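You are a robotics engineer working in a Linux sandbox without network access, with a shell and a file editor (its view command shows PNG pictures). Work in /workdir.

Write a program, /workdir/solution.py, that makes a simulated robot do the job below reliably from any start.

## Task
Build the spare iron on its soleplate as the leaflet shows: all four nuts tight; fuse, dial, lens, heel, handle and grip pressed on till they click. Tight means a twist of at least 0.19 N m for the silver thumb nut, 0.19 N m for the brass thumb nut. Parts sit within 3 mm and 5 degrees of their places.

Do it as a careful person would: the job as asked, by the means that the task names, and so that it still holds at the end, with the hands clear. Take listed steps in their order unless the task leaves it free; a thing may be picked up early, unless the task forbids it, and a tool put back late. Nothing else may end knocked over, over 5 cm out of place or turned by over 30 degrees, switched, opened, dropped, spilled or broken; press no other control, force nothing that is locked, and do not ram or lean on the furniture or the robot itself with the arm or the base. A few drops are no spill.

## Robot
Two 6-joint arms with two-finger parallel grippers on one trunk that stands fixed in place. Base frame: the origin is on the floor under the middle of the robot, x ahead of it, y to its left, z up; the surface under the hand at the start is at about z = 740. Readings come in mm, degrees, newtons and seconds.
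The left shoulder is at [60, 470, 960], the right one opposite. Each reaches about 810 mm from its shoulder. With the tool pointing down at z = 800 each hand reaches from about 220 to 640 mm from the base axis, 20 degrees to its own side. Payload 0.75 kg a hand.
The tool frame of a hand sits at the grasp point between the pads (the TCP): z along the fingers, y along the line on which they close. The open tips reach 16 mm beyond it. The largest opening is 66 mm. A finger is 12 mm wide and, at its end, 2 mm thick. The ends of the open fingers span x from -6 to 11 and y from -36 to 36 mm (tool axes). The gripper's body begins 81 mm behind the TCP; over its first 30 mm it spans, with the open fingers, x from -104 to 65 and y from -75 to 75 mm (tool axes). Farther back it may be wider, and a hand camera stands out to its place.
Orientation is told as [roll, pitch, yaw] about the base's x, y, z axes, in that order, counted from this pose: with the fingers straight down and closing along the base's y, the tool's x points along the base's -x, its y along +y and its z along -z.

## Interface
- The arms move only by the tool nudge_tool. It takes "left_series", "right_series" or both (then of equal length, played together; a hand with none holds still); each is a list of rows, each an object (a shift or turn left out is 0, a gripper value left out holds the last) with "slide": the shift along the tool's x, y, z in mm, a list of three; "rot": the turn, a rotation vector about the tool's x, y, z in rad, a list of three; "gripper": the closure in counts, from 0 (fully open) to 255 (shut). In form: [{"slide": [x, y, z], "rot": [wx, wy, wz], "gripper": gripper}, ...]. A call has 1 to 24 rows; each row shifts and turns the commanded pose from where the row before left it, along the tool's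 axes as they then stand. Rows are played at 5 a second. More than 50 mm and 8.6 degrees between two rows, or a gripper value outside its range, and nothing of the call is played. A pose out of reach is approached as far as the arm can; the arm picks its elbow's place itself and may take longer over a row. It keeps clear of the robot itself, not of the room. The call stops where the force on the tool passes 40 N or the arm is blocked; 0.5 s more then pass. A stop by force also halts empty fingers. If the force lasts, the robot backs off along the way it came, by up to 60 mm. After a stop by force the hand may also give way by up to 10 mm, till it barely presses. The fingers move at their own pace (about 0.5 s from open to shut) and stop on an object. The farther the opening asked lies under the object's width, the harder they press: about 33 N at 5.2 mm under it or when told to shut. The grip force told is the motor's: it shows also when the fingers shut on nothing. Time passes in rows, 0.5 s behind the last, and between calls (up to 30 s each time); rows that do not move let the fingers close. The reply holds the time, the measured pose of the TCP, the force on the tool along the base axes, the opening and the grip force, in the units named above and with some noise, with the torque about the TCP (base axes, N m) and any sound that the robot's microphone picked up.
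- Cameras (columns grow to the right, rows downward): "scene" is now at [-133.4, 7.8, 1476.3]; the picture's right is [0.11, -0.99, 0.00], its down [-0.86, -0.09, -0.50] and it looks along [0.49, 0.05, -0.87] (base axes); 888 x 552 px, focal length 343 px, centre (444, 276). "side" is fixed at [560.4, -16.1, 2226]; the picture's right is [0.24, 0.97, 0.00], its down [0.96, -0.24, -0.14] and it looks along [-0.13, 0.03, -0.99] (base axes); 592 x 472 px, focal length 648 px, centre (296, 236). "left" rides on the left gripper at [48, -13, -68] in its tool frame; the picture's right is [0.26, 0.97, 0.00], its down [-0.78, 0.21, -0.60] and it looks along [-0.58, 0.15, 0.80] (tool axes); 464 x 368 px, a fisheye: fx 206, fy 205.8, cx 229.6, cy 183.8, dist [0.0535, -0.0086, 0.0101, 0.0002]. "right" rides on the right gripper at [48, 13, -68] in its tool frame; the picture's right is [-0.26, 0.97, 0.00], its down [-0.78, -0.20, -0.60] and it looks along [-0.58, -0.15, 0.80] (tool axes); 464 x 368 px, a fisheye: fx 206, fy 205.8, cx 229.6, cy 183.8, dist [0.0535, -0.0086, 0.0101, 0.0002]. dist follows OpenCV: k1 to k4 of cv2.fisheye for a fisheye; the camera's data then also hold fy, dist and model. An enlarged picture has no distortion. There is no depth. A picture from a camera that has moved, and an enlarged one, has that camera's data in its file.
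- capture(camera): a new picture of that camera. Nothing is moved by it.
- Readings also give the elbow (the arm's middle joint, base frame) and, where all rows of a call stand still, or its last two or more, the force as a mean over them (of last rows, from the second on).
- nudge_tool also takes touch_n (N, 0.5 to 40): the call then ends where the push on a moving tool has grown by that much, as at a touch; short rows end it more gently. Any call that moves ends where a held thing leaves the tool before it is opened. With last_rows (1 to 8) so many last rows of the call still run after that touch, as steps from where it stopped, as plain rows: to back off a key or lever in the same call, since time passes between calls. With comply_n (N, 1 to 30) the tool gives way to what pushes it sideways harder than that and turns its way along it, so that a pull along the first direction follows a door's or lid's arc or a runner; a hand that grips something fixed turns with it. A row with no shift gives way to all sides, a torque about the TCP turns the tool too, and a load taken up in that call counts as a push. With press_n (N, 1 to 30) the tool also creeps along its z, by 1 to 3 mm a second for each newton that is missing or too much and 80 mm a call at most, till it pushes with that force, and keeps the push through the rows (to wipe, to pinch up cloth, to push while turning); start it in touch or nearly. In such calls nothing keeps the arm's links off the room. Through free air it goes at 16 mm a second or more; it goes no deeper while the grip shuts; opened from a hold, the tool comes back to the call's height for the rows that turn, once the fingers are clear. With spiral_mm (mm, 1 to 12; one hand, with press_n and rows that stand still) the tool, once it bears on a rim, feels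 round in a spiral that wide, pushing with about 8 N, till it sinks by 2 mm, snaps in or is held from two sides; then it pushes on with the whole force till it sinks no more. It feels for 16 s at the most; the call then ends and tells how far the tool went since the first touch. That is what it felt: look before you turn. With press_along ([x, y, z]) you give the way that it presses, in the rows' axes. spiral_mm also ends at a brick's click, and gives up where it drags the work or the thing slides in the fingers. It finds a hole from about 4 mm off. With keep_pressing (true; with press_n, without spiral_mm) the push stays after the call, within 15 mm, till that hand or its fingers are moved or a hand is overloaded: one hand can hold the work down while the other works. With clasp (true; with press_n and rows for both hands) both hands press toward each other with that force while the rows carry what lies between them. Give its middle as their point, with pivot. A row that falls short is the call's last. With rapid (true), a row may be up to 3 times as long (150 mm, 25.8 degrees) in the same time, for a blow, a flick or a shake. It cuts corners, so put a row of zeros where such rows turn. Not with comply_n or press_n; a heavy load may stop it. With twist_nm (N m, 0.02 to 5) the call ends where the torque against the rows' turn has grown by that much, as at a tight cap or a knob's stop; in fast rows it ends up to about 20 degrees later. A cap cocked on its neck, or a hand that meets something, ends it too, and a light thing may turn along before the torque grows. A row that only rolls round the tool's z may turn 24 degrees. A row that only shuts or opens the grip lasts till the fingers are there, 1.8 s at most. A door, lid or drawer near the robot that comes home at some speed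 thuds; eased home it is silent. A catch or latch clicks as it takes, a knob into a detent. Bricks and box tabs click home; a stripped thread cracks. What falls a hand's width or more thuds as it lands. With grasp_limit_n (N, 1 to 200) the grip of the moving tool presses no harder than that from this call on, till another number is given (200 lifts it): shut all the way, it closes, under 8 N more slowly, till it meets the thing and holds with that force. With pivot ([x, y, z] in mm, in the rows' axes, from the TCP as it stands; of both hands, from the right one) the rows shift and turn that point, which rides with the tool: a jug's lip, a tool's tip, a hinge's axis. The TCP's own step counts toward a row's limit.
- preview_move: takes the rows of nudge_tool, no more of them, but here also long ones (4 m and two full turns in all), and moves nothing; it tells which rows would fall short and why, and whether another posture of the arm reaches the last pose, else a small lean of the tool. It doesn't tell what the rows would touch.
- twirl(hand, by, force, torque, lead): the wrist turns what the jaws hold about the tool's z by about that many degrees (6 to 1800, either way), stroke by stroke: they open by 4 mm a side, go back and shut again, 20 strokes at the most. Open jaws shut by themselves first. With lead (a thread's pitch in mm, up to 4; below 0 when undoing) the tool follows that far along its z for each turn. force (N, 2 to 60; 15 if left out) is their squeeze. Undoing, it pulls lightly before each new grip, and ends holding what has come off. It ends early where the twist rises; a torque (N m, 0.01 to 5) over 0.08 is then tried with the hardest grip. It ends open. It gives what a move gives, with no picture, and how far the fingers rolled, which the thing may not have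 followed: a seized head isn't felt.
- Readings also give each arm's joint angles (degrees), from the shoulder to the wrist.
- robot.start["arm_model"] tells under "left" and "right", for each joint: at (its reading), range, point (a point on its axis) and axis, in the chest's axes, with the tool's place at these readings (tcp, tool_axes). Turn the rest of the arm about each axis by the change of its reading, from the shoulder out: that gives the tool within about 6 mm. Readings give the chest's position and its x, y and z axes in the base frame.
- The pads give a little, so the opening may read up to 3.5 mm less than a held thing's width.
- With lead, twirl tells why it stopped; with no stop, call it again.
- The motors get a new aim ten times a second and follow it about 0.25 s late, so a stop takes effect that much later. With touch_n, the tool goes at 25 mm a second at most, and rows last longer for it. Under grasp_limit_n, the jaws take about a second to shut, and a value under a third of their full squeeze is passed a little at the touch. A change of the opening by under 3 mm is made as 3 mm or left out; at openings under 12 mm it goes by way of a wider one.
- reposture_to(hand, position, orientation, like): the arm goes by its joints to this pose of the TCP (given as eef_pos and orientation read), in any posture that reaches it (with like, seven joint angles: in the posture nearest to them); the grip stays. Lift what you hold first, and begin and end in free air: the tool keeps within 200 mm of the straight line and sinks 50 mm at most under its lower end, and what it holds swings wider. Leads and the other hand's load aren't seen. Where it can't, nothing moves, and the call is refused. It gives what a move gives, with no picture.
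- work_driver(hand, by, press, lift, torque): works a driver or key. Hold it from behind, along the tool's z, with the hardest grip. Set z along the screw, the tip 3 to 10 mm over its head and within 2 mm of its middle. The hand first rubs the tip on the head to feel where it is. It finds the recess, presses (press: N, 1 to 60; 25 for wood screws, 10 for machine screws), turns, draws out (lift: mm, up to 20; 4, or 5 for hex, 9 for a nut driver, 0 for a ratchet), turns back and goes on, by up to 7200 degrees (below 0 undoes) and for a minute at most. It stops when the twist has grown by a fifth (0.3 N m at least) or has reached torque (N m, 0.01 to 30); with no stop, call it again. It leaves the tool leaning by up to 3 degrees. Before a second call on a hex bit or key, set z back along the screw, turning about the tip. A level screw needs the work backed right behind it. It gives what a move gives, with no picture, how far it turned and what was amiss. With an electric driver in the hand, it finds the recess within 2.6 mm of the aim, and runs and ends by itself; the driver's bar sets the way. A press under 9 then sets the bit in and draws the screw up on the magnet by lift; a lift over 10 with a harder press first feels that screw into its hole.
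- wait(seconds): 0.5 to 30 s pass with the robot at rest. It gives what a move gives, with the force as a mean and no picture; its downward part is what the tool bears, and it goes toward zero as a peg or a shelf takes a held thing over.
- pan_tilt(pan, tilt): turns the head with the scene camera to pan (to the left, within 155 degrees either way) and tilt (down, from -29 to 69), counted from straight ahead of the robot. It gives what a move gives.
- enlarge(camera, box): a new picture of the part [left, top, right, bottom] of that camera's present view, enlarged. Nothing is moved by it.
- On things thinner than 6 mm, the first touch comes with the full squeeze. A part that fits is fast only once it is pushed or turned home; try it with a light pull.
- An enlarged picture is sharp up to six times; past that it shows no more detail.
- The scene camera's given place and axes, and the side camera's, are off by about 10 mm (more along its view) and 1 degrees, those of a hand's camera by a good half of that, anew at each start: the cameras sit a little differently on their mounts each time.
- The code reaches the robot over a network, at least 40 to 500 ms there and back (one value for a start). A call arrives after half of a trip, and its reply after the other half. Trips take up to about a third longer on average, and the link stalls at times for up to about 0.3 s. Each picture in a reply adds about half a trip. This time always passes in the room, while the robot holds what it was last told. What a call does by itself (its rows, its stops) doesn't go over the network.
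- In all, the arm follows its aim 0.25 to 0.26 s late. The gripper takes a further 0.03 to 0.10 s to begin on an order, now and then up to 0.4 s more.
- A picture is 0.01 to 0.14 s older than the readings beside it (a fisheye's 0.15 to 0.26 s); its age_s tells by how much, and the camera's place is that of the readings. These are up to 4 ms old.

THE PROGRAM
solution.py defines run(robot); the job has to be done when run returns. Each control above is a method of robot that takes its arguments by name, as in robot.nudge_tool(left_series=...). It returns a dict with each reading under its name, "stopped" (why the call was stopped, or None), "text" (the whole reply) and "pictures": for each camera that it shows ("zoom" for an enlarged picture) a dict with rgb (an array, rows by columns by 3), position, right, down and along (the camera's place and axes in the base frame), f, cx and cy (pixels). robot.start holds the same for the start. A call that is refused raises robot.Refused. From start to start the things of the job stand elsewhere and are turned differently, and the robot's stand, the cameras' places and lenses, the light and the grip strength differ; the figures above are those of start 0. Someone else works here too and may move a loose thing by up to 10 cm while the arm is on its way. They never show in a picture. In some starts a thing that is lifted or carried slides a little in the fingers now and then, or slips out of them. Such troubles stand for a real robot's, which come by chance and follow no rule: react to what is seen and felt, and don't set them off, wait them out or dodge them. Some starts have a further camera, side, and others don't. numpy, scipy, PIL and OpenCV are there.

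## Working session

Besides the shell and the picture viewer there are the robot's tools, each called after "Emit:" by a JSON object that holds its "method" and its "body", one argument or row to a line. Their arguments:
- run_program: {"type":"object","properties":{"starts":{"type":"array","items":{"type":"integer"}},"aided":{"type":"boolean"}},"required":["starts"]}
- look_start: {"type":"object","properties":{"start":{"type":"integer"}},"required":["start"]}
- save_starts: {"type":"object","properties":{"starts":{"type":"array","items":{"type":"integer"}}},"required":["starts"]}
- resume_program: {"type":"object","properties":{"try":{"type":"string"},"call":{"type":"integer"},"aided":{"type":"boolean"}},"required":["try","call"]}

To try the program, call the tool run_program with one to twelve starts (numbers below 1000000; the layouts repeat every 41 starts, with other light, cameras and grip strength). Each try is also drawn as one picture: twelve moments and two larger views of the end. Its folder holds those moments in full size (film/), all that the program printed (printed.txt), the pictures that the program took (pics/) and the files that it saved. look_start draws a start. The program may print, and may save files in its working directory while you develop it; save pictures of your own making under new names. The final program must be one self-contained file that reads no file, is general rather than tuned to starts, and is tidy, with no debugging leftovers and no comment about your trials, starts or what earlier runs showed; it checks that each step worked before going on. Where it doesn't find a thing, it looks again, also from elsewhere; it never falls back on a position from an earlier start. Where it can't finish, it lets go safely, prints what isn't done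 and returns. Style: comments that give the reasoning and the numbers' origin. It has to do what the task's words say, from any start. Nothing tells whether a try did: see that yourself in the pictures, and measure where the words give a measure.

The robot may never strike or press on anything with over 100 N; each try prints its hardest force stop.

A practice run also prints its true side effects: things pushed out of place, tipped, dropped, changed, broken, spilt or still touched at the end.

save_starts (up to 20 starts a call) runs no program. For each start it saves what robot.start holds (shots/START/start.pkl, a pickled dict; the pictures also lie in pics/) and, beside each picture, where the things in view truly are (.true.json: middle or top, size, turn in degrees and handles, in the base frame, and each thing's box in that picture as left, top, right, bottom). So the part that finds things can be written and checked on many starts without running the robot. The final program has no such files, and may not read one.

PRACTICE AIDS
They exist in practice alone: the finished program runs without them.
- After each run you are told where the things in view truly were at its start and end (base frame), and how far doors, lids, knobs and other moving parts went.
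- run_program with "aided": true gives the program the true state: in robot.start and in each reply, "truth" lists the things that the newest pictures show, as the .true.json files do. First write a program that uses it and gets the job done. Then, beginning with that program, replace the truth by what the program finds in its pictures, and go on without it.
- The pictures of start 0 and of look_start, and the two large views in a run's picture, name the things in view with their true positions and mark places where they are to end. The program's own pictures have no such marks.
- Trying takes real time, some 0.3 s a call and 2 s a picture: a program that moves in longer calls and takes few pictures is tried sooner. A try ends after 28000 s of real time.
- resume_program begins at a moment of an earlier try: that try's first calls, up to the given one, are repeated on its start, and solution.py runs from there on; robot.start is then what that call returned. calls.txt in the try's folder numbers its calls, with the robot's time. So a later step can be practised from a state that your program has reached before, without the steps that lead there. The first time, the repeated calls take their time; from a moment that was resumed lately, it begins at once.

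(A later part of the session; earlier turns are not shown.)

```bash
cd /workdir; ls; wc -l src/* dev/*.py
```

```text
build.py
dev
mont.py
pics
runs
shots
solution.py
src
start0
truth.py
   214 src/10_geom.py
    70 src/20_models.py
    63 src/25_parts.py
   328 src/30_vision.py
   416 src/40_arm.py
   118 src/50_room.py
   196 src/55_grasps.py
   299 src/60_survey.py
   267 src/70_task.py
   352 src/80_job.py
    18 dev/a1.py
     9 dev/a10.py
    13 dev/a11.py
    27 dev/a12.py
    16 dev/a13.py
    10 dev/a14.py
     8 dev/a15.py
     5 dev/a2.py
    26 dev/a3.py
    33 dev/a4.py
    17 dev/a5.py
    25 dev/a6.py
    10 dev/a7.py
    22 dev/a8.py
    36 dev/a9.py
    38 dev/b1.py
    28 dev/b2.py
    19 dev/b3.py
    90 dev/b4.py
    19 dev/b5.py
    23 dev/b6.py
     5 dev/b7.py
    19 dev/b8.py
     8 dev/b9.py
    36 dev/base0.py
     7 dev/c1.py
     9 dev/c2.py
    21 dev/c3.py
    14 dev/c4.py
    13 dev/c5.py
    31 dev/ckpt.py
    23 dev/common.py
     7 dev/d1.py
    12 dev/d2.py
     8 dev/d3.py
    43 dev/d4.py
    25 dev/d5.py
    11 dev/d6.py
    75 dev/dry.py
    65 dev/dv.py
    29 dev/e1.py
    14 dev/e10.py
    28 dev/e11.py
    41 dev/e12.py
    18 dev/e13.py
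    24 dev/e2.py
    43 dev/e3.py
    34 dev/e4.py
    70 dev/e5.py
    25 dev/e6.py
    21 dev/e7.py
    29 dev/e8.py
    23 dev/e9.py
    19 dev/f1.py
    13 dev/f2.py
    11 dev/fits.py
    22 dev/kin0.py
    39 dev/mf.py
    18 dev/note.py
    19 dev/rough.py
     7 dev/sp.py
    13 dev/stub.py
  3807 total
```

```bash
cd /workdir; cat src/10_geom.py src/20_models.py src/25_parts.py
```

```text
"""Builds the spare iron on its soleplate, step by step as the leaflet shows.

Lengths are in mm, angles in radians unless a name or comment says degrees. A pose is a 4 x 4 matrix.
"""
import functools
import itertools
import math

import cv2
import numpy as np
from scipy.spatial.transform import Rotation

cv2.setNumThreads(1)
rad = math.radians
UP = np.array([0.0, 0.0, 1.0])


# ---------------------------------------------------------------------------------------------------------------------
# Poses and meshes
# ---------------------------------------------------------------------------------------------------------------------

def unit(v):
    v = np.asarray(v, float)
    return v / np.maximum(np.linalg.norm(v, axis=-1, keepdims=True), 1e-12)


def pose(rotation=None, at=(0, 0, 0)):
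    T = np.eye(4)
    if rotation is not None:
        T[:3, :3] = rotation
    T[:3, 3] = at
    return T


def shift(x, y=None, z=None):
    return pose(at=x if y is None else (x, y, z))


def rotation_of(vector):
    return cv2.Rodrigues(np.asarray(vector, float))[0]


def vector_of(rotation):
    return Rotation.from_matrix(rotation[:3, :3]).as_rotvec()


def turn(vector, about=(0, 0, 0)):
    """The turn by a rotation vector about a point."""
    R = rotation_of(vector)
    return pose(R, about - R @ about)


def rot_x(a):
    return turn((a, 0, 0))


def rot_y(a):
    return turn((0, a, 0))


def rot_z(a):
    return turn((0, 0, a))


def inv(T):
    return pose(T[:3, :3].T, -T[:3, :3].T @ T[:3, 3])


def apply(T, points):
    return np.asarray(points, float) @ T[:3, :3].T + T[:3, 3]


def six(T):
    """A small pose as its shift and rotation vector."""
    return np.concatenate([T[:3, 3], vector_of(T)])


def from_six(x):
    return pose(rotation_of(x[3:]), x[:3])


def lever(offset):
    """Carries a small (shift, turn) from one point of a rigid body to another, offset from it."""
    A = np.eye(6)
    A[:3, 3:] = np.cross(np.eye(3), offset).T
    return A


def angle_between(a, b):
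    return math.acos(float(np.clip(unit(a) @ unit(b), -1, 1)))


def wrap(a):
    return (a + math.pi) % (2 * math.pi) - math.pi


def blend(A, B, t):
    """The pose a fraction t of the way from A to B."""
    return pose(A[:3, :3] @ rotation_of(t * vector_of(A[:3, :3].T @ B[:3, :3])), A[:3, 3] + t * (B[:3, 3] - A[:3, 3]))


class Shape:
    """A mesh. Each edge knows the normals of its two faces, so that outlines and creases can be told in any view."""

    def __init__(self, triangles, ends, normals, sharp, paints=None):
        self.triangles, self.ends, self.normals, self.sharp = triangles, ends, normals, sharp
        self.paints = np.zeros((len(ends), 5)) if paints is None else paints
        self.points = np.unique(ends.reshape(-1, 3).round(3), axis=0)
        self.middle = (self.points.min(0) + self.points.max(0)) / 2
        self.radius = np.linalg.norm(self.points - self.middle, axis=1).max()
        self.clouds = {}

    def __add__(self, other):
        return Shape(*(np.concatenate([getattr(self, k), getattr(other, k)])
                       for k in ("triangles", "ends", "normals", "sharp", "paints")))

    def moved(self, T):
        return Shape(apply(T, self.triangles), apply(T, self.ends), self.normals @ T[:3, :3].T, self.sharp, self.paints)

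    def cloud(self, spacing):
        """Points all over the surface, about that far apart."""
        if spacing not in self.clouds:
            points = [self.points]
            for a, b, c in self.triangles:
                n, m = (math.ceil(length / spacing * 1.5) + 1 for length in (
                    max(np.linalg.norm(b - a), np.linalg.norm(c - a)), np.linalg.norm(c - b)))
                points.append((a + np.linspace(0, 1, n)[:, None, None] * (np.linspace(b, c, m) - a)).reshape(-1, 3))
            points = np.vstack(points)
            cells = np.rint(points / spacing).astype(np.int64) @ [1 << 40, 1 << 20, 1]
            self.clouds[spacing] = points[np.unique(cells, return_index=True)[1]].astype(np.float32)
        return self.clouds[spacing]

    def painted(self, paint):
        return Shape(self.triangles, self.ends, self.normals, self.sharp, np.tile(paint, (len(self.ends), 1)))


def loft(*rings, tube=False, crease=35):
    """A solid skinned over rings of points (anticlockwise, from the bottom up). A tube's last ring joins its first."""
    rings = np.array(rings, float)
    count, n = rings.shape[:2]
    points = rings.reshape(-1, 3)
    faces = [[k * n + i, k * n + (i + 1) % n, (k + 1) % count * n + (i + 1) % n, (k + 1) % count * n + i]
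             for k in range(count if tube else count - 1) for i in range(n)]
    if not tube:
        faces += [list(range(n))[::-1], list(range((count - 1) * n, count * n))]
    triangles, sides = [], {}
    for face in faces:
        fan = np.array([[face[0], b, c] for b, c in zip(face[1:], face[2:])])
        corners = points[fan]
        normal = unit(np.cross(corners[:, 1] - corners[:, 0], corners[:, 2] - corners[:, 0]).sum(0))
        triangles.append(corners)
        for a, b in zip(face, face[1:] + face[:1]):
            sides.setdefault((min(a, b), max(a, b)), []).append(normal)
    normals = np.array(list(sides.values()))
    sharp = (normals[:, 0] * normals[:, 1]).sum(1) < math.cos(rad(crease))
    return Shape(np.concatenate(triangles), points[np.array(list(sides))], normals, sharp)


def ring(outline, z):
    outline = np.asarray(outline, float)
    return np.column_stack([outline, np.broadcast_to(z, len(outline))])


def circle(r, x=0.0, y=0.0, n=24):
    a = np.arange(n) * 2 * math.pi / n
    r = r * (1 + 3.3 / n ** 2)  # puts the polygon's mean radius, not its corners, on the circle
    return np.column_stack([x + r * np.cos(a), y + r * np.sin(a)])


def rectangle(x0, x1, y0, y1):
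    return np.array([[x0, y0], [x1, y0], [x1, y1], [x0, y1]], float)


def mirrored(half):
    """A whole outline from its (x, half width) pairs."""
    return np.vstack([np.multiply(half, (1, -1)), np.array(half, float)[::-1]])


def hull(rear, tip, half_widths, n=15):
    """The iron's boat-shaped outline, through half widths at even steps from its rear to its tip."""
    t = np.linspace(0, 1, n)
    x = rear + (tip - rear) * t
    w = np.polyval(np.polyfit(np.linspace(0, 1, len(half_widths)), half_widths, len(half_widths) - 1), t)
    return mirrored(np.column_stack([x, w]))


def prism(outline, z0, z1):
    return loft(ring(outline, z0), ring(outline, z1))


def box(x0, x1, y0, y1, z0, z1):
    return prism(rectangle(x0, x1, y0, y1), z0, z1)


def lathe(profile, x=0.0, y=0.0, n=24, **kind):
    """A solid of revolution from (radius, height) pairs."""
    return loft(*(ring(circle(r, x, y, n), z) for r, z in profile), **kind)


def peg(r, z0, z1, x=0.0, y=0.0, chamfer=0.9):
    return lathe([(r, z0), (r, z1 - 1.8 * chamfer), (r - chamfer, z1)], x, y, 10)


def mark(outline, z, facing=1):
    """A line drawn on a level face, such as the rim of a hole."""
    points = ring(outline, z)
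    ends = np.stack([points, np.roll(points, -1, 0)], 1)
    return Shape(np.zeros((0, 3, 3)), ends, np.broadcast_to(UP * facing, ends.shape), np.ones(len(ends), bool))


def rims(r, z, *places, facing=1):
    """The rims of round holes or spots at (x, y) places."""
    first, *others = (mark(circle(r, x, y, 16 if r > 1.5 else 8), z, facing) for x, y in places)
    return sum(others, first)


# ---------------------------------------------------------------------------------------------------------------------
# The bench, the parts and the hand. Sizes were measured by fitting these shapes to enlarged pictures.
# ---------------------------------------------------------------------------------------------------------------------

# A paint is its chroma (see chroma()), how far that may stray, and its darkest and brightest grey level.
BLACK = (0.0, 0.0, 0.15, 0, 75)
STEEL = (0.0, 0.0, 0.07, 25, 255)
WOOD = (0.18, -0.28, 0.07, 35, 255)
SLATE = (-0.085, 0.125, 0.05, 20, 170)
GRAPHITE = (-0.03, 0.06, 0.07, 0, 130)
CHARCOAL = (-0.01, 0.08, 0.12, 0, 90)
WHITE = (0.0, 0.0, 0.13, 35, 255)
SILVER = (-0.01, 0.02, 0.13, 30, 255)
CREAM = (0.055, -0.135, 0.1, 35, 255)
BROWN = (0.45, -0.4, 0.13, 20, 255)
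BRASS = (0.33, -0.72, 0.2, 25, 255)
ORANGE = (0.9, -0.55, 0.25, 25, 255)
RED = (1.5, -0.05, 0.35, 15, 255)
BLUE = (-0.3, 0.85, 0.3, 10, 255)
TEAL = (-1.05, 0.03, 0.35, 10, 255)

# The bench's axes: the origin lies on the table under the jig's middle, x points to the iron's nose, z up.
TABLE_Z = 740.0
BOARD_TOP, SOLE_TOP = 8.0, 25.8
STUDS = (-50.0, 30.0)
STUD_TOP = 84.2
STUD = [(3.9, SOLE_TOP), (3.9, 48.8), (2.85, 50.3), (2.85, 82.7), (1.75, STUD_TOP)]
PIN = [(2.35, SOLE_TOP), (2.35, 33.2), (1.35, 35.2)]
# The boards' and the jig's edges are rounded, and seem to lie 0.4 mm inside them.
JIG = (prism(rectangle(-128.5, 126.8, -79.55, 79.55), 0.7, 13.5).painted(SLATE)
       + prism(hull(-112.9, 120.8, (59.3, 64.3, 59.15, 39.55, 1.3)), 13.5, 19.1).painted(GRAPHITE))
SOLE = (prism(hull(-99.9, 98.1, (47.3, 51.25, 47.25, 31.7, 1.3)), 19.1, 19.8)
        + prism(hull(-94.3, 88.5, (41.8, 45.55, 41.85, 27.75, 0.7)), 19.8, SOLE_TOP)
        + lathe(STUD, STUDS[0], 0, 12) + lathe(STUD, STUDS[1], 0, 12)
        + lathe(PIN, -82, -18, 8) + lathe(PIN, -82, 18, 8)).painted(STEEL)
BOARDS = (box(-455.4, -156.1, -184.9, 144.8, 0.7, 7.65).painted(WOOD), box(154.3, 453.6, -184.9, 144.8, 0.7, 7.65).painted(WOOD))
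BENCH = JIG + SOLE + BOARDS[0] + BOARDS[1]
# What stands on the boards: rails for the grip and the plates, and the heel's post; pegs for the spacers and the heel.
RAILS = [box(x - 4, x + 4, y - half, y + half, 8, 16) for x in (-390.7, -325.3)
         for y, half in ((-155.5, 16), (-78.5, 23.5), (9, 23.5), (96, 23.5))]
RACKS = sum(RAILS[1:], RAILS[0]).painted(WOOD), box(403.5, 429.5, 72, 107, 8, 56.2).painted(WOOD)
HEEL_POST = np.array([419.2, 89.4, 56.2])
PEGS = peg(2.7, 8, 16, -250.5, -35) + peg(2.7, 8, 16, -190.5, -35), peg(3.5, 56.2, 63, *HEEL_POST[:2])
TABLE = (-600, 600, -232, 313)
# Behind the table's free part stand trays of cloths, and between them an A3 leaflet leans back by 30 degrees.
TRAYS = box(-700, 700, 313, 345, 0, 70) + box(-700, 700, 345, 480, 0, 150)
LEAFLET = (box(-210, 210, 0, 297, -3, 0) + mark(rectangle(-202, 202, 9, 262), 0)).moved(shift(0, 0, 2) @ rot_x(rad(60))).painted(WHITE)

TIP = np.array([3.5, 0.0, 16.0])  # the middle of the fingertips' edges, in the tool's axes
OPEN = 66.0


def finger(way):
    """The finger on one side of the shut hand: a tapered blade, the roll on the camera's side and the slide's block."""
    def span(inner, outer):
        return sorted((way * inner, way * outer))

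    blade = loft(*(ring(rectangle(-1.7 - 0.355 * back, 8.4 + 0.19 * back, *span(0.1 * back, thick)), TIP[2] - back)
                   for back, thick in ((71.7, 25), (51, 22.7), (26, 12), (0, 1.1))), crease=60)
    roll = prism(circle(9.6, 16.8, 50.1, 16), *span(6.3, 25)).moved(rot_x(rad(-90)))
    return (blade + roll + prism(rectangle(-18.7, 18.7, *span(6.8, 25)), -76, -55.7)).painted(BLACK)


FINGERS = finger(1), finger(-1)


def fingers(width):
    return FINGERS[0].moved(shift(0, width / 2, 0)) + FINGERS[1].moved(shift(0, -width / 2, 0))


def boat(rear, tip, half_width):
    return hull(rear, tip, np.array([0.922, 1, 0.921, 0.615, 0.02]) * half_width)


def plate(thickness):
    holes = (STUDS[0], 0), (STUDS[1], 0)
    return (prism(hull(-67, 69.8, (27.9, 28.3, 27.2, 20.3, 1.2)), 0, thickness)
            + rims(4.6, thickness, *holes) + rims(4.6, 0, *holes, facing=-1))


def bored(radius, height, bore):
    return lathe([(radius, 0), (radius, height)]) + rims(bore, height, (0, 0)) + rims(bore, 0, (0, 0), facing=-1)


def bar(inset=0.0):
    """The outline that the handle and the grip share."""
    nose = [(49.3 - inset - (16.2 - inset) * (1 - math.sin(a)), (16.2 - inset) * math.cos(a))
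            for a in np.radians([0, 23, 46, 69, 88])]
    return mirrored([(-103.1 + inset, 11 - inset), (-101.1 + inset, 15 - inset), (-96.1 + inset, 17 - inset),
                     (-60, 17.35 - inset), (-23, 15.35 - inset), (10, 16.3 - inset), *nose])


POCKET = rectangle(-26.5, 6.5, -19.3, 19.3), rectangle(-23.5, 3.5, -16.6, 16.6)
RIDGE = hull(-99.7, 82.9, (25, 26, 25.8, 24.1, 17.2, 0.5))
LEG = [(18.7, 0), (18.2, 13), (16.2, 20), (14.5, 28), (15.5, 42.6)]
SCREWS = rims(2.8, 9.4, (-7, -9), (-7, 0), (-7, 9)).moved(rot_y(rad(90)))
SHAPES = {
    "element": plate(4).painted(BROWN),
    "insulator": plate(4).painted(WHITE),
    "pressure plate": (plate(8) + loft(ring(POCKET[0], 8), ring(POCKET[0], 13.6), ring(POCKET[1], 13.6),
                                       ring(POCKET[1], 8), tube=True)).painted(CHARCOAL),
    "silver nut": bored(12.35, 11, 4.3).painted(SILVER),
    "terminal block": ((box(-9, 9, -24, 24, 0, 14) + rims(3, 14, (0, -18), (0, 18))
                        + rims(3, 0, (0, -18), (0, 18), facing=-1)).painted(WHITE)
                       + (peg(2, 14, 19.7, 0, -6, 0.8) + peg(2, 14, 19.7, 0, 6, 0.8)
                          + SCREWS + SCREWS.moved(rot_z(math.pi))).painted(BRASS)),
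    "thermostat": (box(-12.8, 12.8, -15.9, 15.9, 0, 15.8).painted(BLUE) + prism(circle(5.4, n=12), 15.8, 18).painted(SILVER)
                   + peg(3, 18, 41).painted(BRASS)),
    "spacer": bored(8, 17, 3.5).painted(WHITE),
    "fuse": (box(-6.85, 6.85, -11.85, 11.85, 0.1, 13.9) + rims(2.5, 0, (0, -6), (0, 6), facing=-1)).painted(RED),
    "skirt": loft(ring(boat(-101.5, 100, 52.2), 0), ring(boat(-101.1, 100.3, 51.7), 12.5), ring(boat(-99.7, 95.9, 50.45), 25),
                  ring(boat(-95.7, 89.1, 46.45), 25), ring(boat(-95.4, 89.8, 46.6), 0), tube=True).painted(TEAL),
    "hood": (loft(ring(boat(-100.7, 95.7, 50), 0), ring(boat(-100, 90.4, 45.2), 8), ring(boat(-99.8, 87, 37), 12.4),
                  ring(boat(-99.6, 82.8, 26), 13.2), crease=50) + prism(RIDGE, 13.2, 29)
             + rims(3.55, 29, (STUDS[0], 0), (STUDS[1], 0)) + rims(4.65, 29, (-10, 0))
             + peg(4, 29, 38, -85.1) + peg(2.5, 29, 35.5, 62.3)).painted(CREAM),
    "brass nut": bored(12.35, 11, 3.3).painted(BRASS),
    "heel": (prism(mirrored([(-47.5, 45.1), (-35.2, 46.7), (15.5, 27.3), (43.3, 20.8), (49.6, 14.7)]), 20, 26.6)
             .moved(rot_y(rad(-90))) + box(-20, 11, -18, 18, 0, 9) + rims(4.5, 9, (0, 0))
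             + rims(4.5, 0, (0, 0), facing=-1)).painted(TEAL),
    "lens": (lathe([(7, 0), (7, 8), (5.6, 11.9), (3.2, 13)], n=20, crease=50) + rims(3, 0, (0, 0), facing=-1)).painted(ORANGE),
    "dial": (lathe([(19.7, 0), (19.7, 12)], n=32) + rims(2, 12, (10.8, 0)) + rims(3.4, 0, (0, 0), facing=-1)
             + rims(1.1, 12, (0, -10.8), (-9.4, 0), (-12.2, 0), (-2.9, 10.8), (0, 10.8), (2.9, 10.8))).painted(CREAM),
    "handle": (prism(bar(), 42.6, 50.2) + lathe(LEG, STUDS[0], 0, 16, crease=50) + lathe(LEG, STUDS[1], 0, 16, crease=50)
               + peg(2.9, 50.2, 55.4, -66.1) + peg(2.9, 50.2, 55.4, 18.9)).painted(CREAM),
    "grip": loft(ring(bar(-0.15), 0), ring(bar(0.1), 5.2), ring(bar(3.9), 10), ring(bar(10), 12), crease=55).painted(TEAL),
}
# Holes and dots (a pose whose z faces out, and a radius) by which to tell poses whose outlines are alike.
SPOTS = {"fuse": [(shift(0, y, 0) @ rot_x(math.pi), 2.5) for y in (-6, 6)],
         "lens": [(rot_x(math.pi), 3)],
         "dial": [(shift(x, y, 12), 1.1) for x, y in ((0, -10.8), (-9.4, 0), (-12.2, 0), (-2.9, 10.8), (0, 10.8), (2.9, 10.8))]}
```

```bash
cd /workdir; cat src/25_parts.py | tail -5; cat src/30_vision.py
```

```text
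}
# Holes and dots (a pose whose z faces out, and a radius) by which to tell poses whose outlines are alike.
SPOTS = {"fuse": [(shift(0, y, 0) @ rot_x(math.pi), 2.5) for y in (-6, 6)],
         "lens": [(rot_x(math.pi), 3)],
         "dial": [(shift(x, y, 12), 1.1) for x, y in ((0, -10.8), (-9.4, 0), (-12.2, 0), (-2.9, 10.8), (0, 10.8), (2.9, 10.8))]}


# ---------------------------------------------------------------------------------------------------------------------
# Fitting models to pictures
# ---------------------------------------------------------------------------------------------------------------------

def chroma(colours):
    """Red less green and blue less green as shares of the brightness. Shade changes them little."""
    return 3 * (colours[..., ::2] - colours[..., 1:2]) / (colours.sum(-1, keepdims=True) + 12)


def white_balance(rgb):
    """Gains that make the table, the wall and the leaflet grey: they fill most of any wide picture."""
    colours = rgb[::3, ::3, :3].reshape(-1, 3).astype(np.float32)
    colours = colours[(colours.min(1) > 70) & (colours.max(1) < 245)]
    tints, cast = chroma(colours), np.zeros(2)
    for width in (0.15, 0.08, 0.04, 0.03):
        weights = np.exp(-((tints - cast) ** 2).sum(1) / (2 * width ** 2)) + 1e-12
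        cast = weights @ tints / weights.sum()
    return np.array([1 / (1 + cast[0]), 1, 1 / (1 + cast[1])], np.float32)


def likeness(colours, paint):
    """From 0 to 1, how well colours suit a paint. Shade deepens a tint by up to 60 %, a sheen pales it by a third."""
    tint, own = chroma(colours), paint[..., :2]
    depth = np.clip((tint * own).sum(-1) / ((own * own).sum(-1) + 1e-9), 0.67, 1.6)
    level = colours.max(-1)
    off = ((tint - depth[..., None] * own) ** 2).sum(-1) / (paint[..., 2] + 2 / (level + 5)) ** 2
    off = off + (np.maximum(paint[..., 3] - level, 0) / 12) ** 2 + (np.maximum(level - paint[..., 4], 0) / 20) ** 2
    return 1 / (1 + (off / 2) ** 2)


class View:
    """A picture with its camera. The pose T (camera to world) starts as given and is corrected by what is seen."""

    def __init__(self, picture, gains=None):
        self.rgb = np.ascontiguousarray(picture["rgb"][..., :3])
        u, _, vt = np.linalg.svd(np.column_stack([picture["right"], picture["down"], picture["along"]]))
        self.T = pose(u @ vt, picture["position"])
        self.f = np.array([picture["f"], picture.get("fy", picture["f"])], float)
        self.centre = np.array([picture["cx"], picture["cy"]], float) - 0.5  # to the middles of pixels
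        self.dist = picture["dist"] if picture.get("model") == "fisheye" else None
        self.size = np.array(self.rgb.shape[1::-1])
        self.gains = white_balance(self.rgb) if gains is None else gains
        self.maps, self.novel = {}, None  # novel, if set, weighs each pixel's edges

    def smooth(self):
        return cv2.GaussianBlur(self.rgb * self.gains, (0, 0), 0.8)

    def pixels(self, P):
        """Pixels of points given in the camera's axes."""
        if self.dist is None:
            return P[..., :2] / np.maximum(P[..., 2:], 1e-3) * self.f + self.centre
        r = np.maximum(np.hypot(P[..., 0], P[..., 1]), 1e-9)
        a = np.arctan2(r, P[..., 2])
        k, s = self.dist, a * a
        bent = a * (1 + s * (k[0] + s * (k[1] + s * (k[2] + s * k[3]))))
        return P[..., :2] * (bent / r)[..., None] * self.f + self.centre

    def project(self, points):
        return self.pixels(apply(inv(self.T), points))

    def rays(self, pixels):
        """World directions through pixels."""
        p = (np.asarray(pixels, float) - self.centre) / self.f
        if self.dist is None:
            return unit(np.concatenate([p, np.ones_like(p[..., :1])], -1)) @ self.T[:3, :3].T
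        r = np.maximum(np.linalg.norm(p, axis=-1, keepdims=True), 1e-9)
        a, k = r, self.dist
        for _ in range(8):
            s = a * a
            a = r / (1 + s * (k[0] + s * (k[1] + s * (k[2] + s * k[3]))))
        return np.concatenate([p / r * np.sin(a), np.cos(a)], -1) @ self.T[:3, :3].T

    def on_level(self, pixels, z):
        """Where the rays through pixels meet the level z."""
        d = self.rays(pixels)
        return self.T[:3, 3] + d * ((z - self.T[2, 3]) / np.minimum(d[..., 2:], -1e-3))

    def inside(self, pixels, margin=3):
        ok = ((pixels > margin) & (pixels < self.size - 1 - margin)).all(-1)
        if self.dist is not None:  # the fisheye's picture ends in a circle
            ok &= np.linalg.norm(pixels - self.centre, axis=-1) < 232 - margin
        return ok

    def colours(self, pixels):
        p = np.asarray(pixels, np.float32)
        found = cv2.remap(self.smooth, p.reshape(len(p), -1, 2), None, cv2.INTER_LINEAR, borderMode=cv2.BORDER_REPLICATE)
        return found.reshape(*p.shape[:-1], 3)

    def edge_map(self, blur, stride):
        """The thin edges, blurred. An outline that lies along an edge scores about 1 on it, and clutter 0 on average."""
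        if (blur, stride) not in self.maps:
            rows = 100  # strip by strip, to spare memory
            edges = np.vstack([thin_edges(self.smooth[max(top - 3, 0):top + rows + 3])[min(top, 3):][:rows]
                               for top in range(0, self.size[1], rows)])
            edges *= 2.5 * blur * (1 if self.novel is None else self.novel[..., None])
            self.maps[blur, stride] = cv2.GaussianBlur(edges, (0, 0), blur)[::stride, ::stride].copy()
        return self.maps[blur, stride]


def thin_edges(colours):
    """The crests of a picture's slopes, as their worth times (cos, sin) of twice their direction."""
    gx, gy = (cv2.Sobel(colours, cv2.CV_32F, dx, 1 - dx, scale=0.125) for dx in (1, 0))
    c, s = (gx * gx - gy * gy).mean(2), 2 * (gx * gy).mean(2)
    power = np.hypot(c, s) + 1e-6
    a = 0.5 * np.arctan2(s, c)
    y, x = np.indices(power.shape, np.float32)
    strength = edge_worth(np.sqrt(power), colours.mean(2)) / power
    for way in (1, -1):
        strength *= power >= cv2.remap(power, x + way * np.cos(a), y + way * np.sin(a), cv2.INTER_LINEAR)
    return np.dstack([c * strength, s * strength])


def edge_worth(slope, brightness):
    """0 for a slope within the grain (about 1 grey level a pixel), toward 1 for a clear edge."""
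    excess = np.maximum(slope - 0.7, 0)
    return excess / (excess + 0.6 + 0.008 * brightness)


def hidden(P, triangles, slack):
    """Which of the points lie more than slack behind one of the triangles, all in the camera's axes."""
    a, b, c = triangles.transpose(1, 0, 2)
    normal = np.cross(b - a, c - a)
    level = (normal * a).sum(1)
    front = level < 0
    a, b, c, normal, level = a[front], b[front], c[front], normal[front], level[front]
    distance = np.linalg.norm(P, axis=1)
    d = (P / distance[:, None]).astype(np.float32)
    within = d @ np.cross(a, b).T.astype(np.float32) <= 0
    within &= d @ np.cross(b, c).T.astype(np.float32) <= 0
    within &= d @ np.cross(c, a).T.astype(np.float32) <= 0
    i, j = np.nonzero(within)
    depth = level[j] / np.minimum((d[i] * normal[j]).sum(1), -1e-9)
    out = np.zeros(len(P), bool)
    out[i[depth < distance[i] - slack]] = True
    return out


def screened(view, P, screens):
    """Which of the points (camera's axes) are hidden by one of the screens, which are (shape, pose) pairs."""
    out = np.zeros(len(P), bool)
    d, to_camera = unit(P), inv(view.T)
    for screen, S in screens:
        D = to_camera @ S
        middle = apply(D, screen.middle)
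        near = ~out & (np.linalg.norm(middle - d * np.maximum(d @ middle, 0)[:, None], axis=1) < screen.radius)
        if near.any():
            out[near] = hidden(P[near], apply(D, screen.triangles), 0.7)
    return out


class Edges:
    """Points spread over the edges that a view should show of a shape at pose T.

    X holds them in the shape's axes and p in pixels. The normals lie in the picture and point out of an outline.
    """

    def __init__(self, view, shape, T, screens=(), count=300):
        self.view = view
        C = inv(view.T) @ T
        toward = unit(inv(C)[:3, 3] - shape.ends.mean(1))
        facing = np.einsum("ijk,ik->ij", shape.normals, toward)
        outline = facing[:, 0] * facing[:, 1] < 0
        chosen = np.nonzero(outline | shape.sharp & (facing.max(1) > 0))[0]
        ends = shape.ends[chosen]
        # Long edges are cut up, so that the spacing is even in the picture.
        pieces = np.ceil(np.linalg.norm(ends[:, 1] - ends[:, 0], axis=1) / 8 + 1e-6).astype(int)
        edge = np.repeat(np.arange(len(ends)), pieces)
        step = (ends[edge, 1] - ends[edge, 0]) / pieces[edge, None]
        first = ends[edge, 0] + step * (np.arange(len(edge)) - np.repeat(np.cumsum(pieces) - pieces, pieces))[:, None]
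        A, B = apply(C, first), apply(C, first + step)
        a, b = view.pixels(A), view.pixels(B)
        length = np.linalg.norm(b - a, axis=1) * (view.inside(a) | view.inside(b)) * (np.minimum(A[:, 2], B[:, 2]) > 5)
        length = np.minimum(length, view.size.max())
        total = np.cumsum(length)
        n = int(min(count, length.sum() / 2))
        along = (np.arange(n) + 0.5) * length.sum() / max(n, 1)
        k = np.searchsorted(total, along)
        X = first[k] + step[k] * (1 - (total[k] - along) / length[k])[:, None]
        P = apply(C, X)
        keep = view.inside(view.pixels(P))
        keep[keep] = ~screened(view, P[keep], [(shape, T), *screens])
        k, self.X = k[keep], X[keep]
        edge = chosen[edge[k]]
        self.outline, self.paints = outline[edge], shape.paints[edge]
        self.p = view.pixels(P[keep])
        tangents = unit(step[k])
        tangents[(np.cross(toward[edge], tangents) * shape.normals[edge].sum(1)).sum(1) < 0] *= -1
        t = unit(view.pixels(apply(C, self.X + 0.05 * tangents)) - self.p)
        self.normals = np.column_stack([t[:, 1], -t[:, 0]])

    def __len__(self):
        return len(self.X)

    def scan(self, reach):
        """Finds the picture's edges within reach pixels along each normal, and rates them."""
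        s = np.arange(-reach - 3, reach + 4, dtype=np.float32)
        lines = self.p[:, None, :] + s[None, :, None] * self.normals[:, None, :]
        side = 1.5 * np.column_stack([-self.normals[:, 1], self.normals[:, 0]])[:, None, :]
        left, mid, right = (self.view.colours(lines + k * side) for k in (-1, 0, 1))
        profile = (left + mid + right) / 3
        slope = np.sqrt((((profile[:, 3:-1] - profile[:, 1:-3]) / 2) ** 2).mean(2))
        crossing = np.sqrt((((right - left)[:, 3:-3] / 3) ** 2).mean(2))  # an edge that runs another way
        before, here, after = slope[:, :-2], slope[:, 1:-1], slope[:, 2:]
        crest = (here >= before) & (here > after) & (crossing < 0.6 * here + 0.3)
        self.offsets = s[3:-3] + 0.5 * (after - before) / np.maximum(2 * here - before - after, 1e-6) * crest
        # The camera's sharpening draws a faint second edge beside a strong one.
        strongest = cv2.dilate(np.ascontiguousarray(here, np.float32), np.ones((1, 7), np.uint8))
        worth = edge_worth(here, profile[:, 3:-3].mean(2)) * np.minimum(2 * here / (strongest + 1e-6), 1) ** 2
        # An outline has the shape's paint on its inner side, a crease on either.
        like = likeness(profile, self.paints[:, None, :].astype(np.float32))
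        inner, outer = np.maximum(like[:, :-6], like[:, 1:-5]), np.maximum(like[:, 6:], like[:, 5:-1])
        suits = np.where(self.outline[:, None], inner, np.maximum(inner, outer))
        self.worth = crest * worth * (0.1 + 0.9 * suits)
        if self.view.novel is not None:
            self.worth *= cv2.remap(self.view.novel, lines[:, 3:-3].astype(np.float32), None, cv2.INTER_NEAREST)
        return self

    def match(self, T, width):
        """With the shape moved to T, each point's offset to its likeliest edge, and the weight of that match."""
        moved = ((self.view.project(apply(T, self.X)) - self.p) * self.normals).sum(1)
        gaps = self.offsets - moved[:, None]
        weights = self.worth / (1 + (gaps / width) ** 2) ** 2
        rows, best = np.arange(len(self)), weights.argmax(1)
        return gaps[rows, best], weights[rows, best]

    def slopes(self, T, about, normals=None):
        """Pixels moved along the normals per mm of shift and per radian of turn about a point (world axes)."""
        W = apply(T, self.X)
        p = self.view.project(W + 0.01 * np.vstack([np.zeros(3), np.eye(3)])[:, None, :])
        g = ((p[1:] - p[0]) * (self.normals if normals is None else normals)).sum(2).T / 0.01
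        return np.hstack([g, np.cross(W - about, g)])

    def best_shifts(self, reach, blur=1.5, stride=1, keep=1):
        """The shifts in the picture, up to reach pixels, that lay the points best on edges, as (score, shift)."""
        edges = self.view.edge_map(blur, stride)
        r, n = int(reach / stride) + 1, self.normals
        twice = np.column_stack([n[:, 0] ** 2 - n[:, 1] ** 2, 2 * n[:, 0] * n[:, 1]]).astype(np.float32)
        size = np.array(edges.shape[1::-1])
        cells = np.clip(np.round(self.p / stride).astype(int), 0, size - 1)
        low, high = cells.min(0), cells.max(0) + 1
        stencil = np.zeros((*(high - low)[::-1], 2), np.float32)
        np.add.at(stencil, (cells[:, 1] - low[1], cells[:, 0] - low[0]), twice)
        a, b = np.maximum(low - r, 0), np.minimum(high + r, size)
        area = cv2.copyMakeBorder(np.ascontiguousarray(edges[a[1]:b[1], a[0]:b[0]]), a[1] - low[1] + r,
                                  high[1] + r - b[1], a[0] - low[0] + r, high[0] + r - b[0], cv2.BORDER_CONSTANT)
        score = cv2.matchTemplate(area, stencil, cv2.TM_CCORR) / len(self)
        found = []
        for _ in range(keep):
            y, x = np.unravel_index(score.argmax(), score.shape)
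            found.append((float(score[y, x]), np.array([x - r, y - r], float) * stride))
            cv2.circle(score, (int(x), int(y)), int(3 * blur / stride) + 2, -1.0, -1)
        return found


def nudged(T, step, about):
    return shift(step[:3]) @ turn(step[3:], about) @ T


def doubt(shifts, turns, axes=None):
    """The covariance of a pose from its spreads (mm, degrees) along and about the given axes, else the world's."""
    spreads = np.concatenate([np.broadcast_to(shifts, 3), np.radians(np.broadcast_to(turns, 3))])
    A = np.kron(np.eye(2), np.eye(3) if axes is None else axes[:3, :3]) * spreads
    return A @ A.T


class Fit:
    """A fitted pose T, with the share of the model's edges that the picture bears out, the number of points looked at,
    the step from the prior pose and the information that the picture gave (shift of the shape's middle, turn)."""

    def __init__(self, T, support=0.0, count=0, step=np.zeros(6), information=np.zeros((6, 6)), surprise=0.0):
        self.T, self.support, self.count = T, support, count
        self.step, self.information, self.surprise = step, information, surprise
        self.evidence = 0.0  # from the part's spots, if they were looked for
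        # Each point that is borne out speaks for the pose, each one that is not against it.
        self.merit = (support - 0.2) * min(count, 400) ** 0.5 - 0.04 * surprise


def fit(views, shape, T, covariance, screens=(), reaches=(8, 4, 3), count=300, prior=None):
    """Moves a shape till its edges lie on those of the pictures. The covariance (about the shape's middle) says how
    far it is likely to be from the prior pose, which is the first guess unless given."""
    prior = T if prior is None else prior
    stiffness = np.linalg.inv(covariance)

    def off_prior():
        return np.concatenate([apply(T, shape.middle) - apply(prior, shape.middle), vector_of(T @ inv(prior))])

    for reach in reaches:
        looks = [edges.scan(reach) for edges in (Edges(view, shape, T, screens, count) for view in views) if len(edges)]
        if not looks:
            return Fit(T)
        slopes = [edges.slopes(T, apply(T, shape.middle)) for edges in looks]
        for width in np.geomspace(reach * 0.8, max(reach * 0.3, 1.0), 4):
            H, b = np.zeros((6, 6)), np.zeros(6)
            for edges, J in zip(looks, slopes):
                gap, weight = edges.match(T, width)
                weight = weight * 0.25 / max(width / 2, 1) ** 2  # neighbours share their errors: four count as one
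                H += J.T @ (J * weight[:, None])
                b += J.T @ (gap * weight)
            T = nudged(T, np.linalg.solve(H + stiffness, b - stiffness @ off_prior()), apply(T, shape.middle))
    weights = np.concatenate([edges.match(T, 2.5)[1] for edges in looks])
    step = off_prior()
    return Fit(T, float(weights.mean()), len(weights), step, H, float(step @ stiffness @ step))


def locate(views, shape, T, covariance, screens=(), tries=6, enough=0.55, count=300):
    """Like fit, for a pose too uncertain to be fitted at once: the outline is first slid over the first picture, from
    the prior pose and then from poses drawn from its covariance, till one fit is good enough."""
    view, middle, draws = views[0], apply(T, shape.middle), np.random.default_rng(0)
    best = fit(views, shape, T, covariance, screens, count=count)
    for attempt in range(tries):
        if best.support >= enough and best.surprise < 20:
            break
        guess = nudged(T, draws.multivariate_normal(np.zeros(6), covariance), middle) if attempt else T
        edges = Edges(view, shape, guess, screens, count)
        if len(edges) < 12:
            continue
        about = apply(guess, shape.middle)
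        J = np.array([edges.slopes(guess, about, axis).mean(0) for axis in np.eye(2)])
        spread = J @ covariance @ J.T
        reach = min(3.5 * math.sqrt(np.trace(spread)) + 3, 160)
        for _, slid in edges.best_shifts(reach, *((3.0, 2) if reach > 30 else (1.5, 1)), keep=2):
            start = nudged(guess, covariance @ J.T @ np.linalg.solve(spread + 0.01 * np.eye(2), slid), about)
            found = fit(views, shape, start, covariance, screens, (12, 7, 4, 3), count, prior=T)
            best = max(best, found, key=lambda candidate: candidate.merit)
    return best
```

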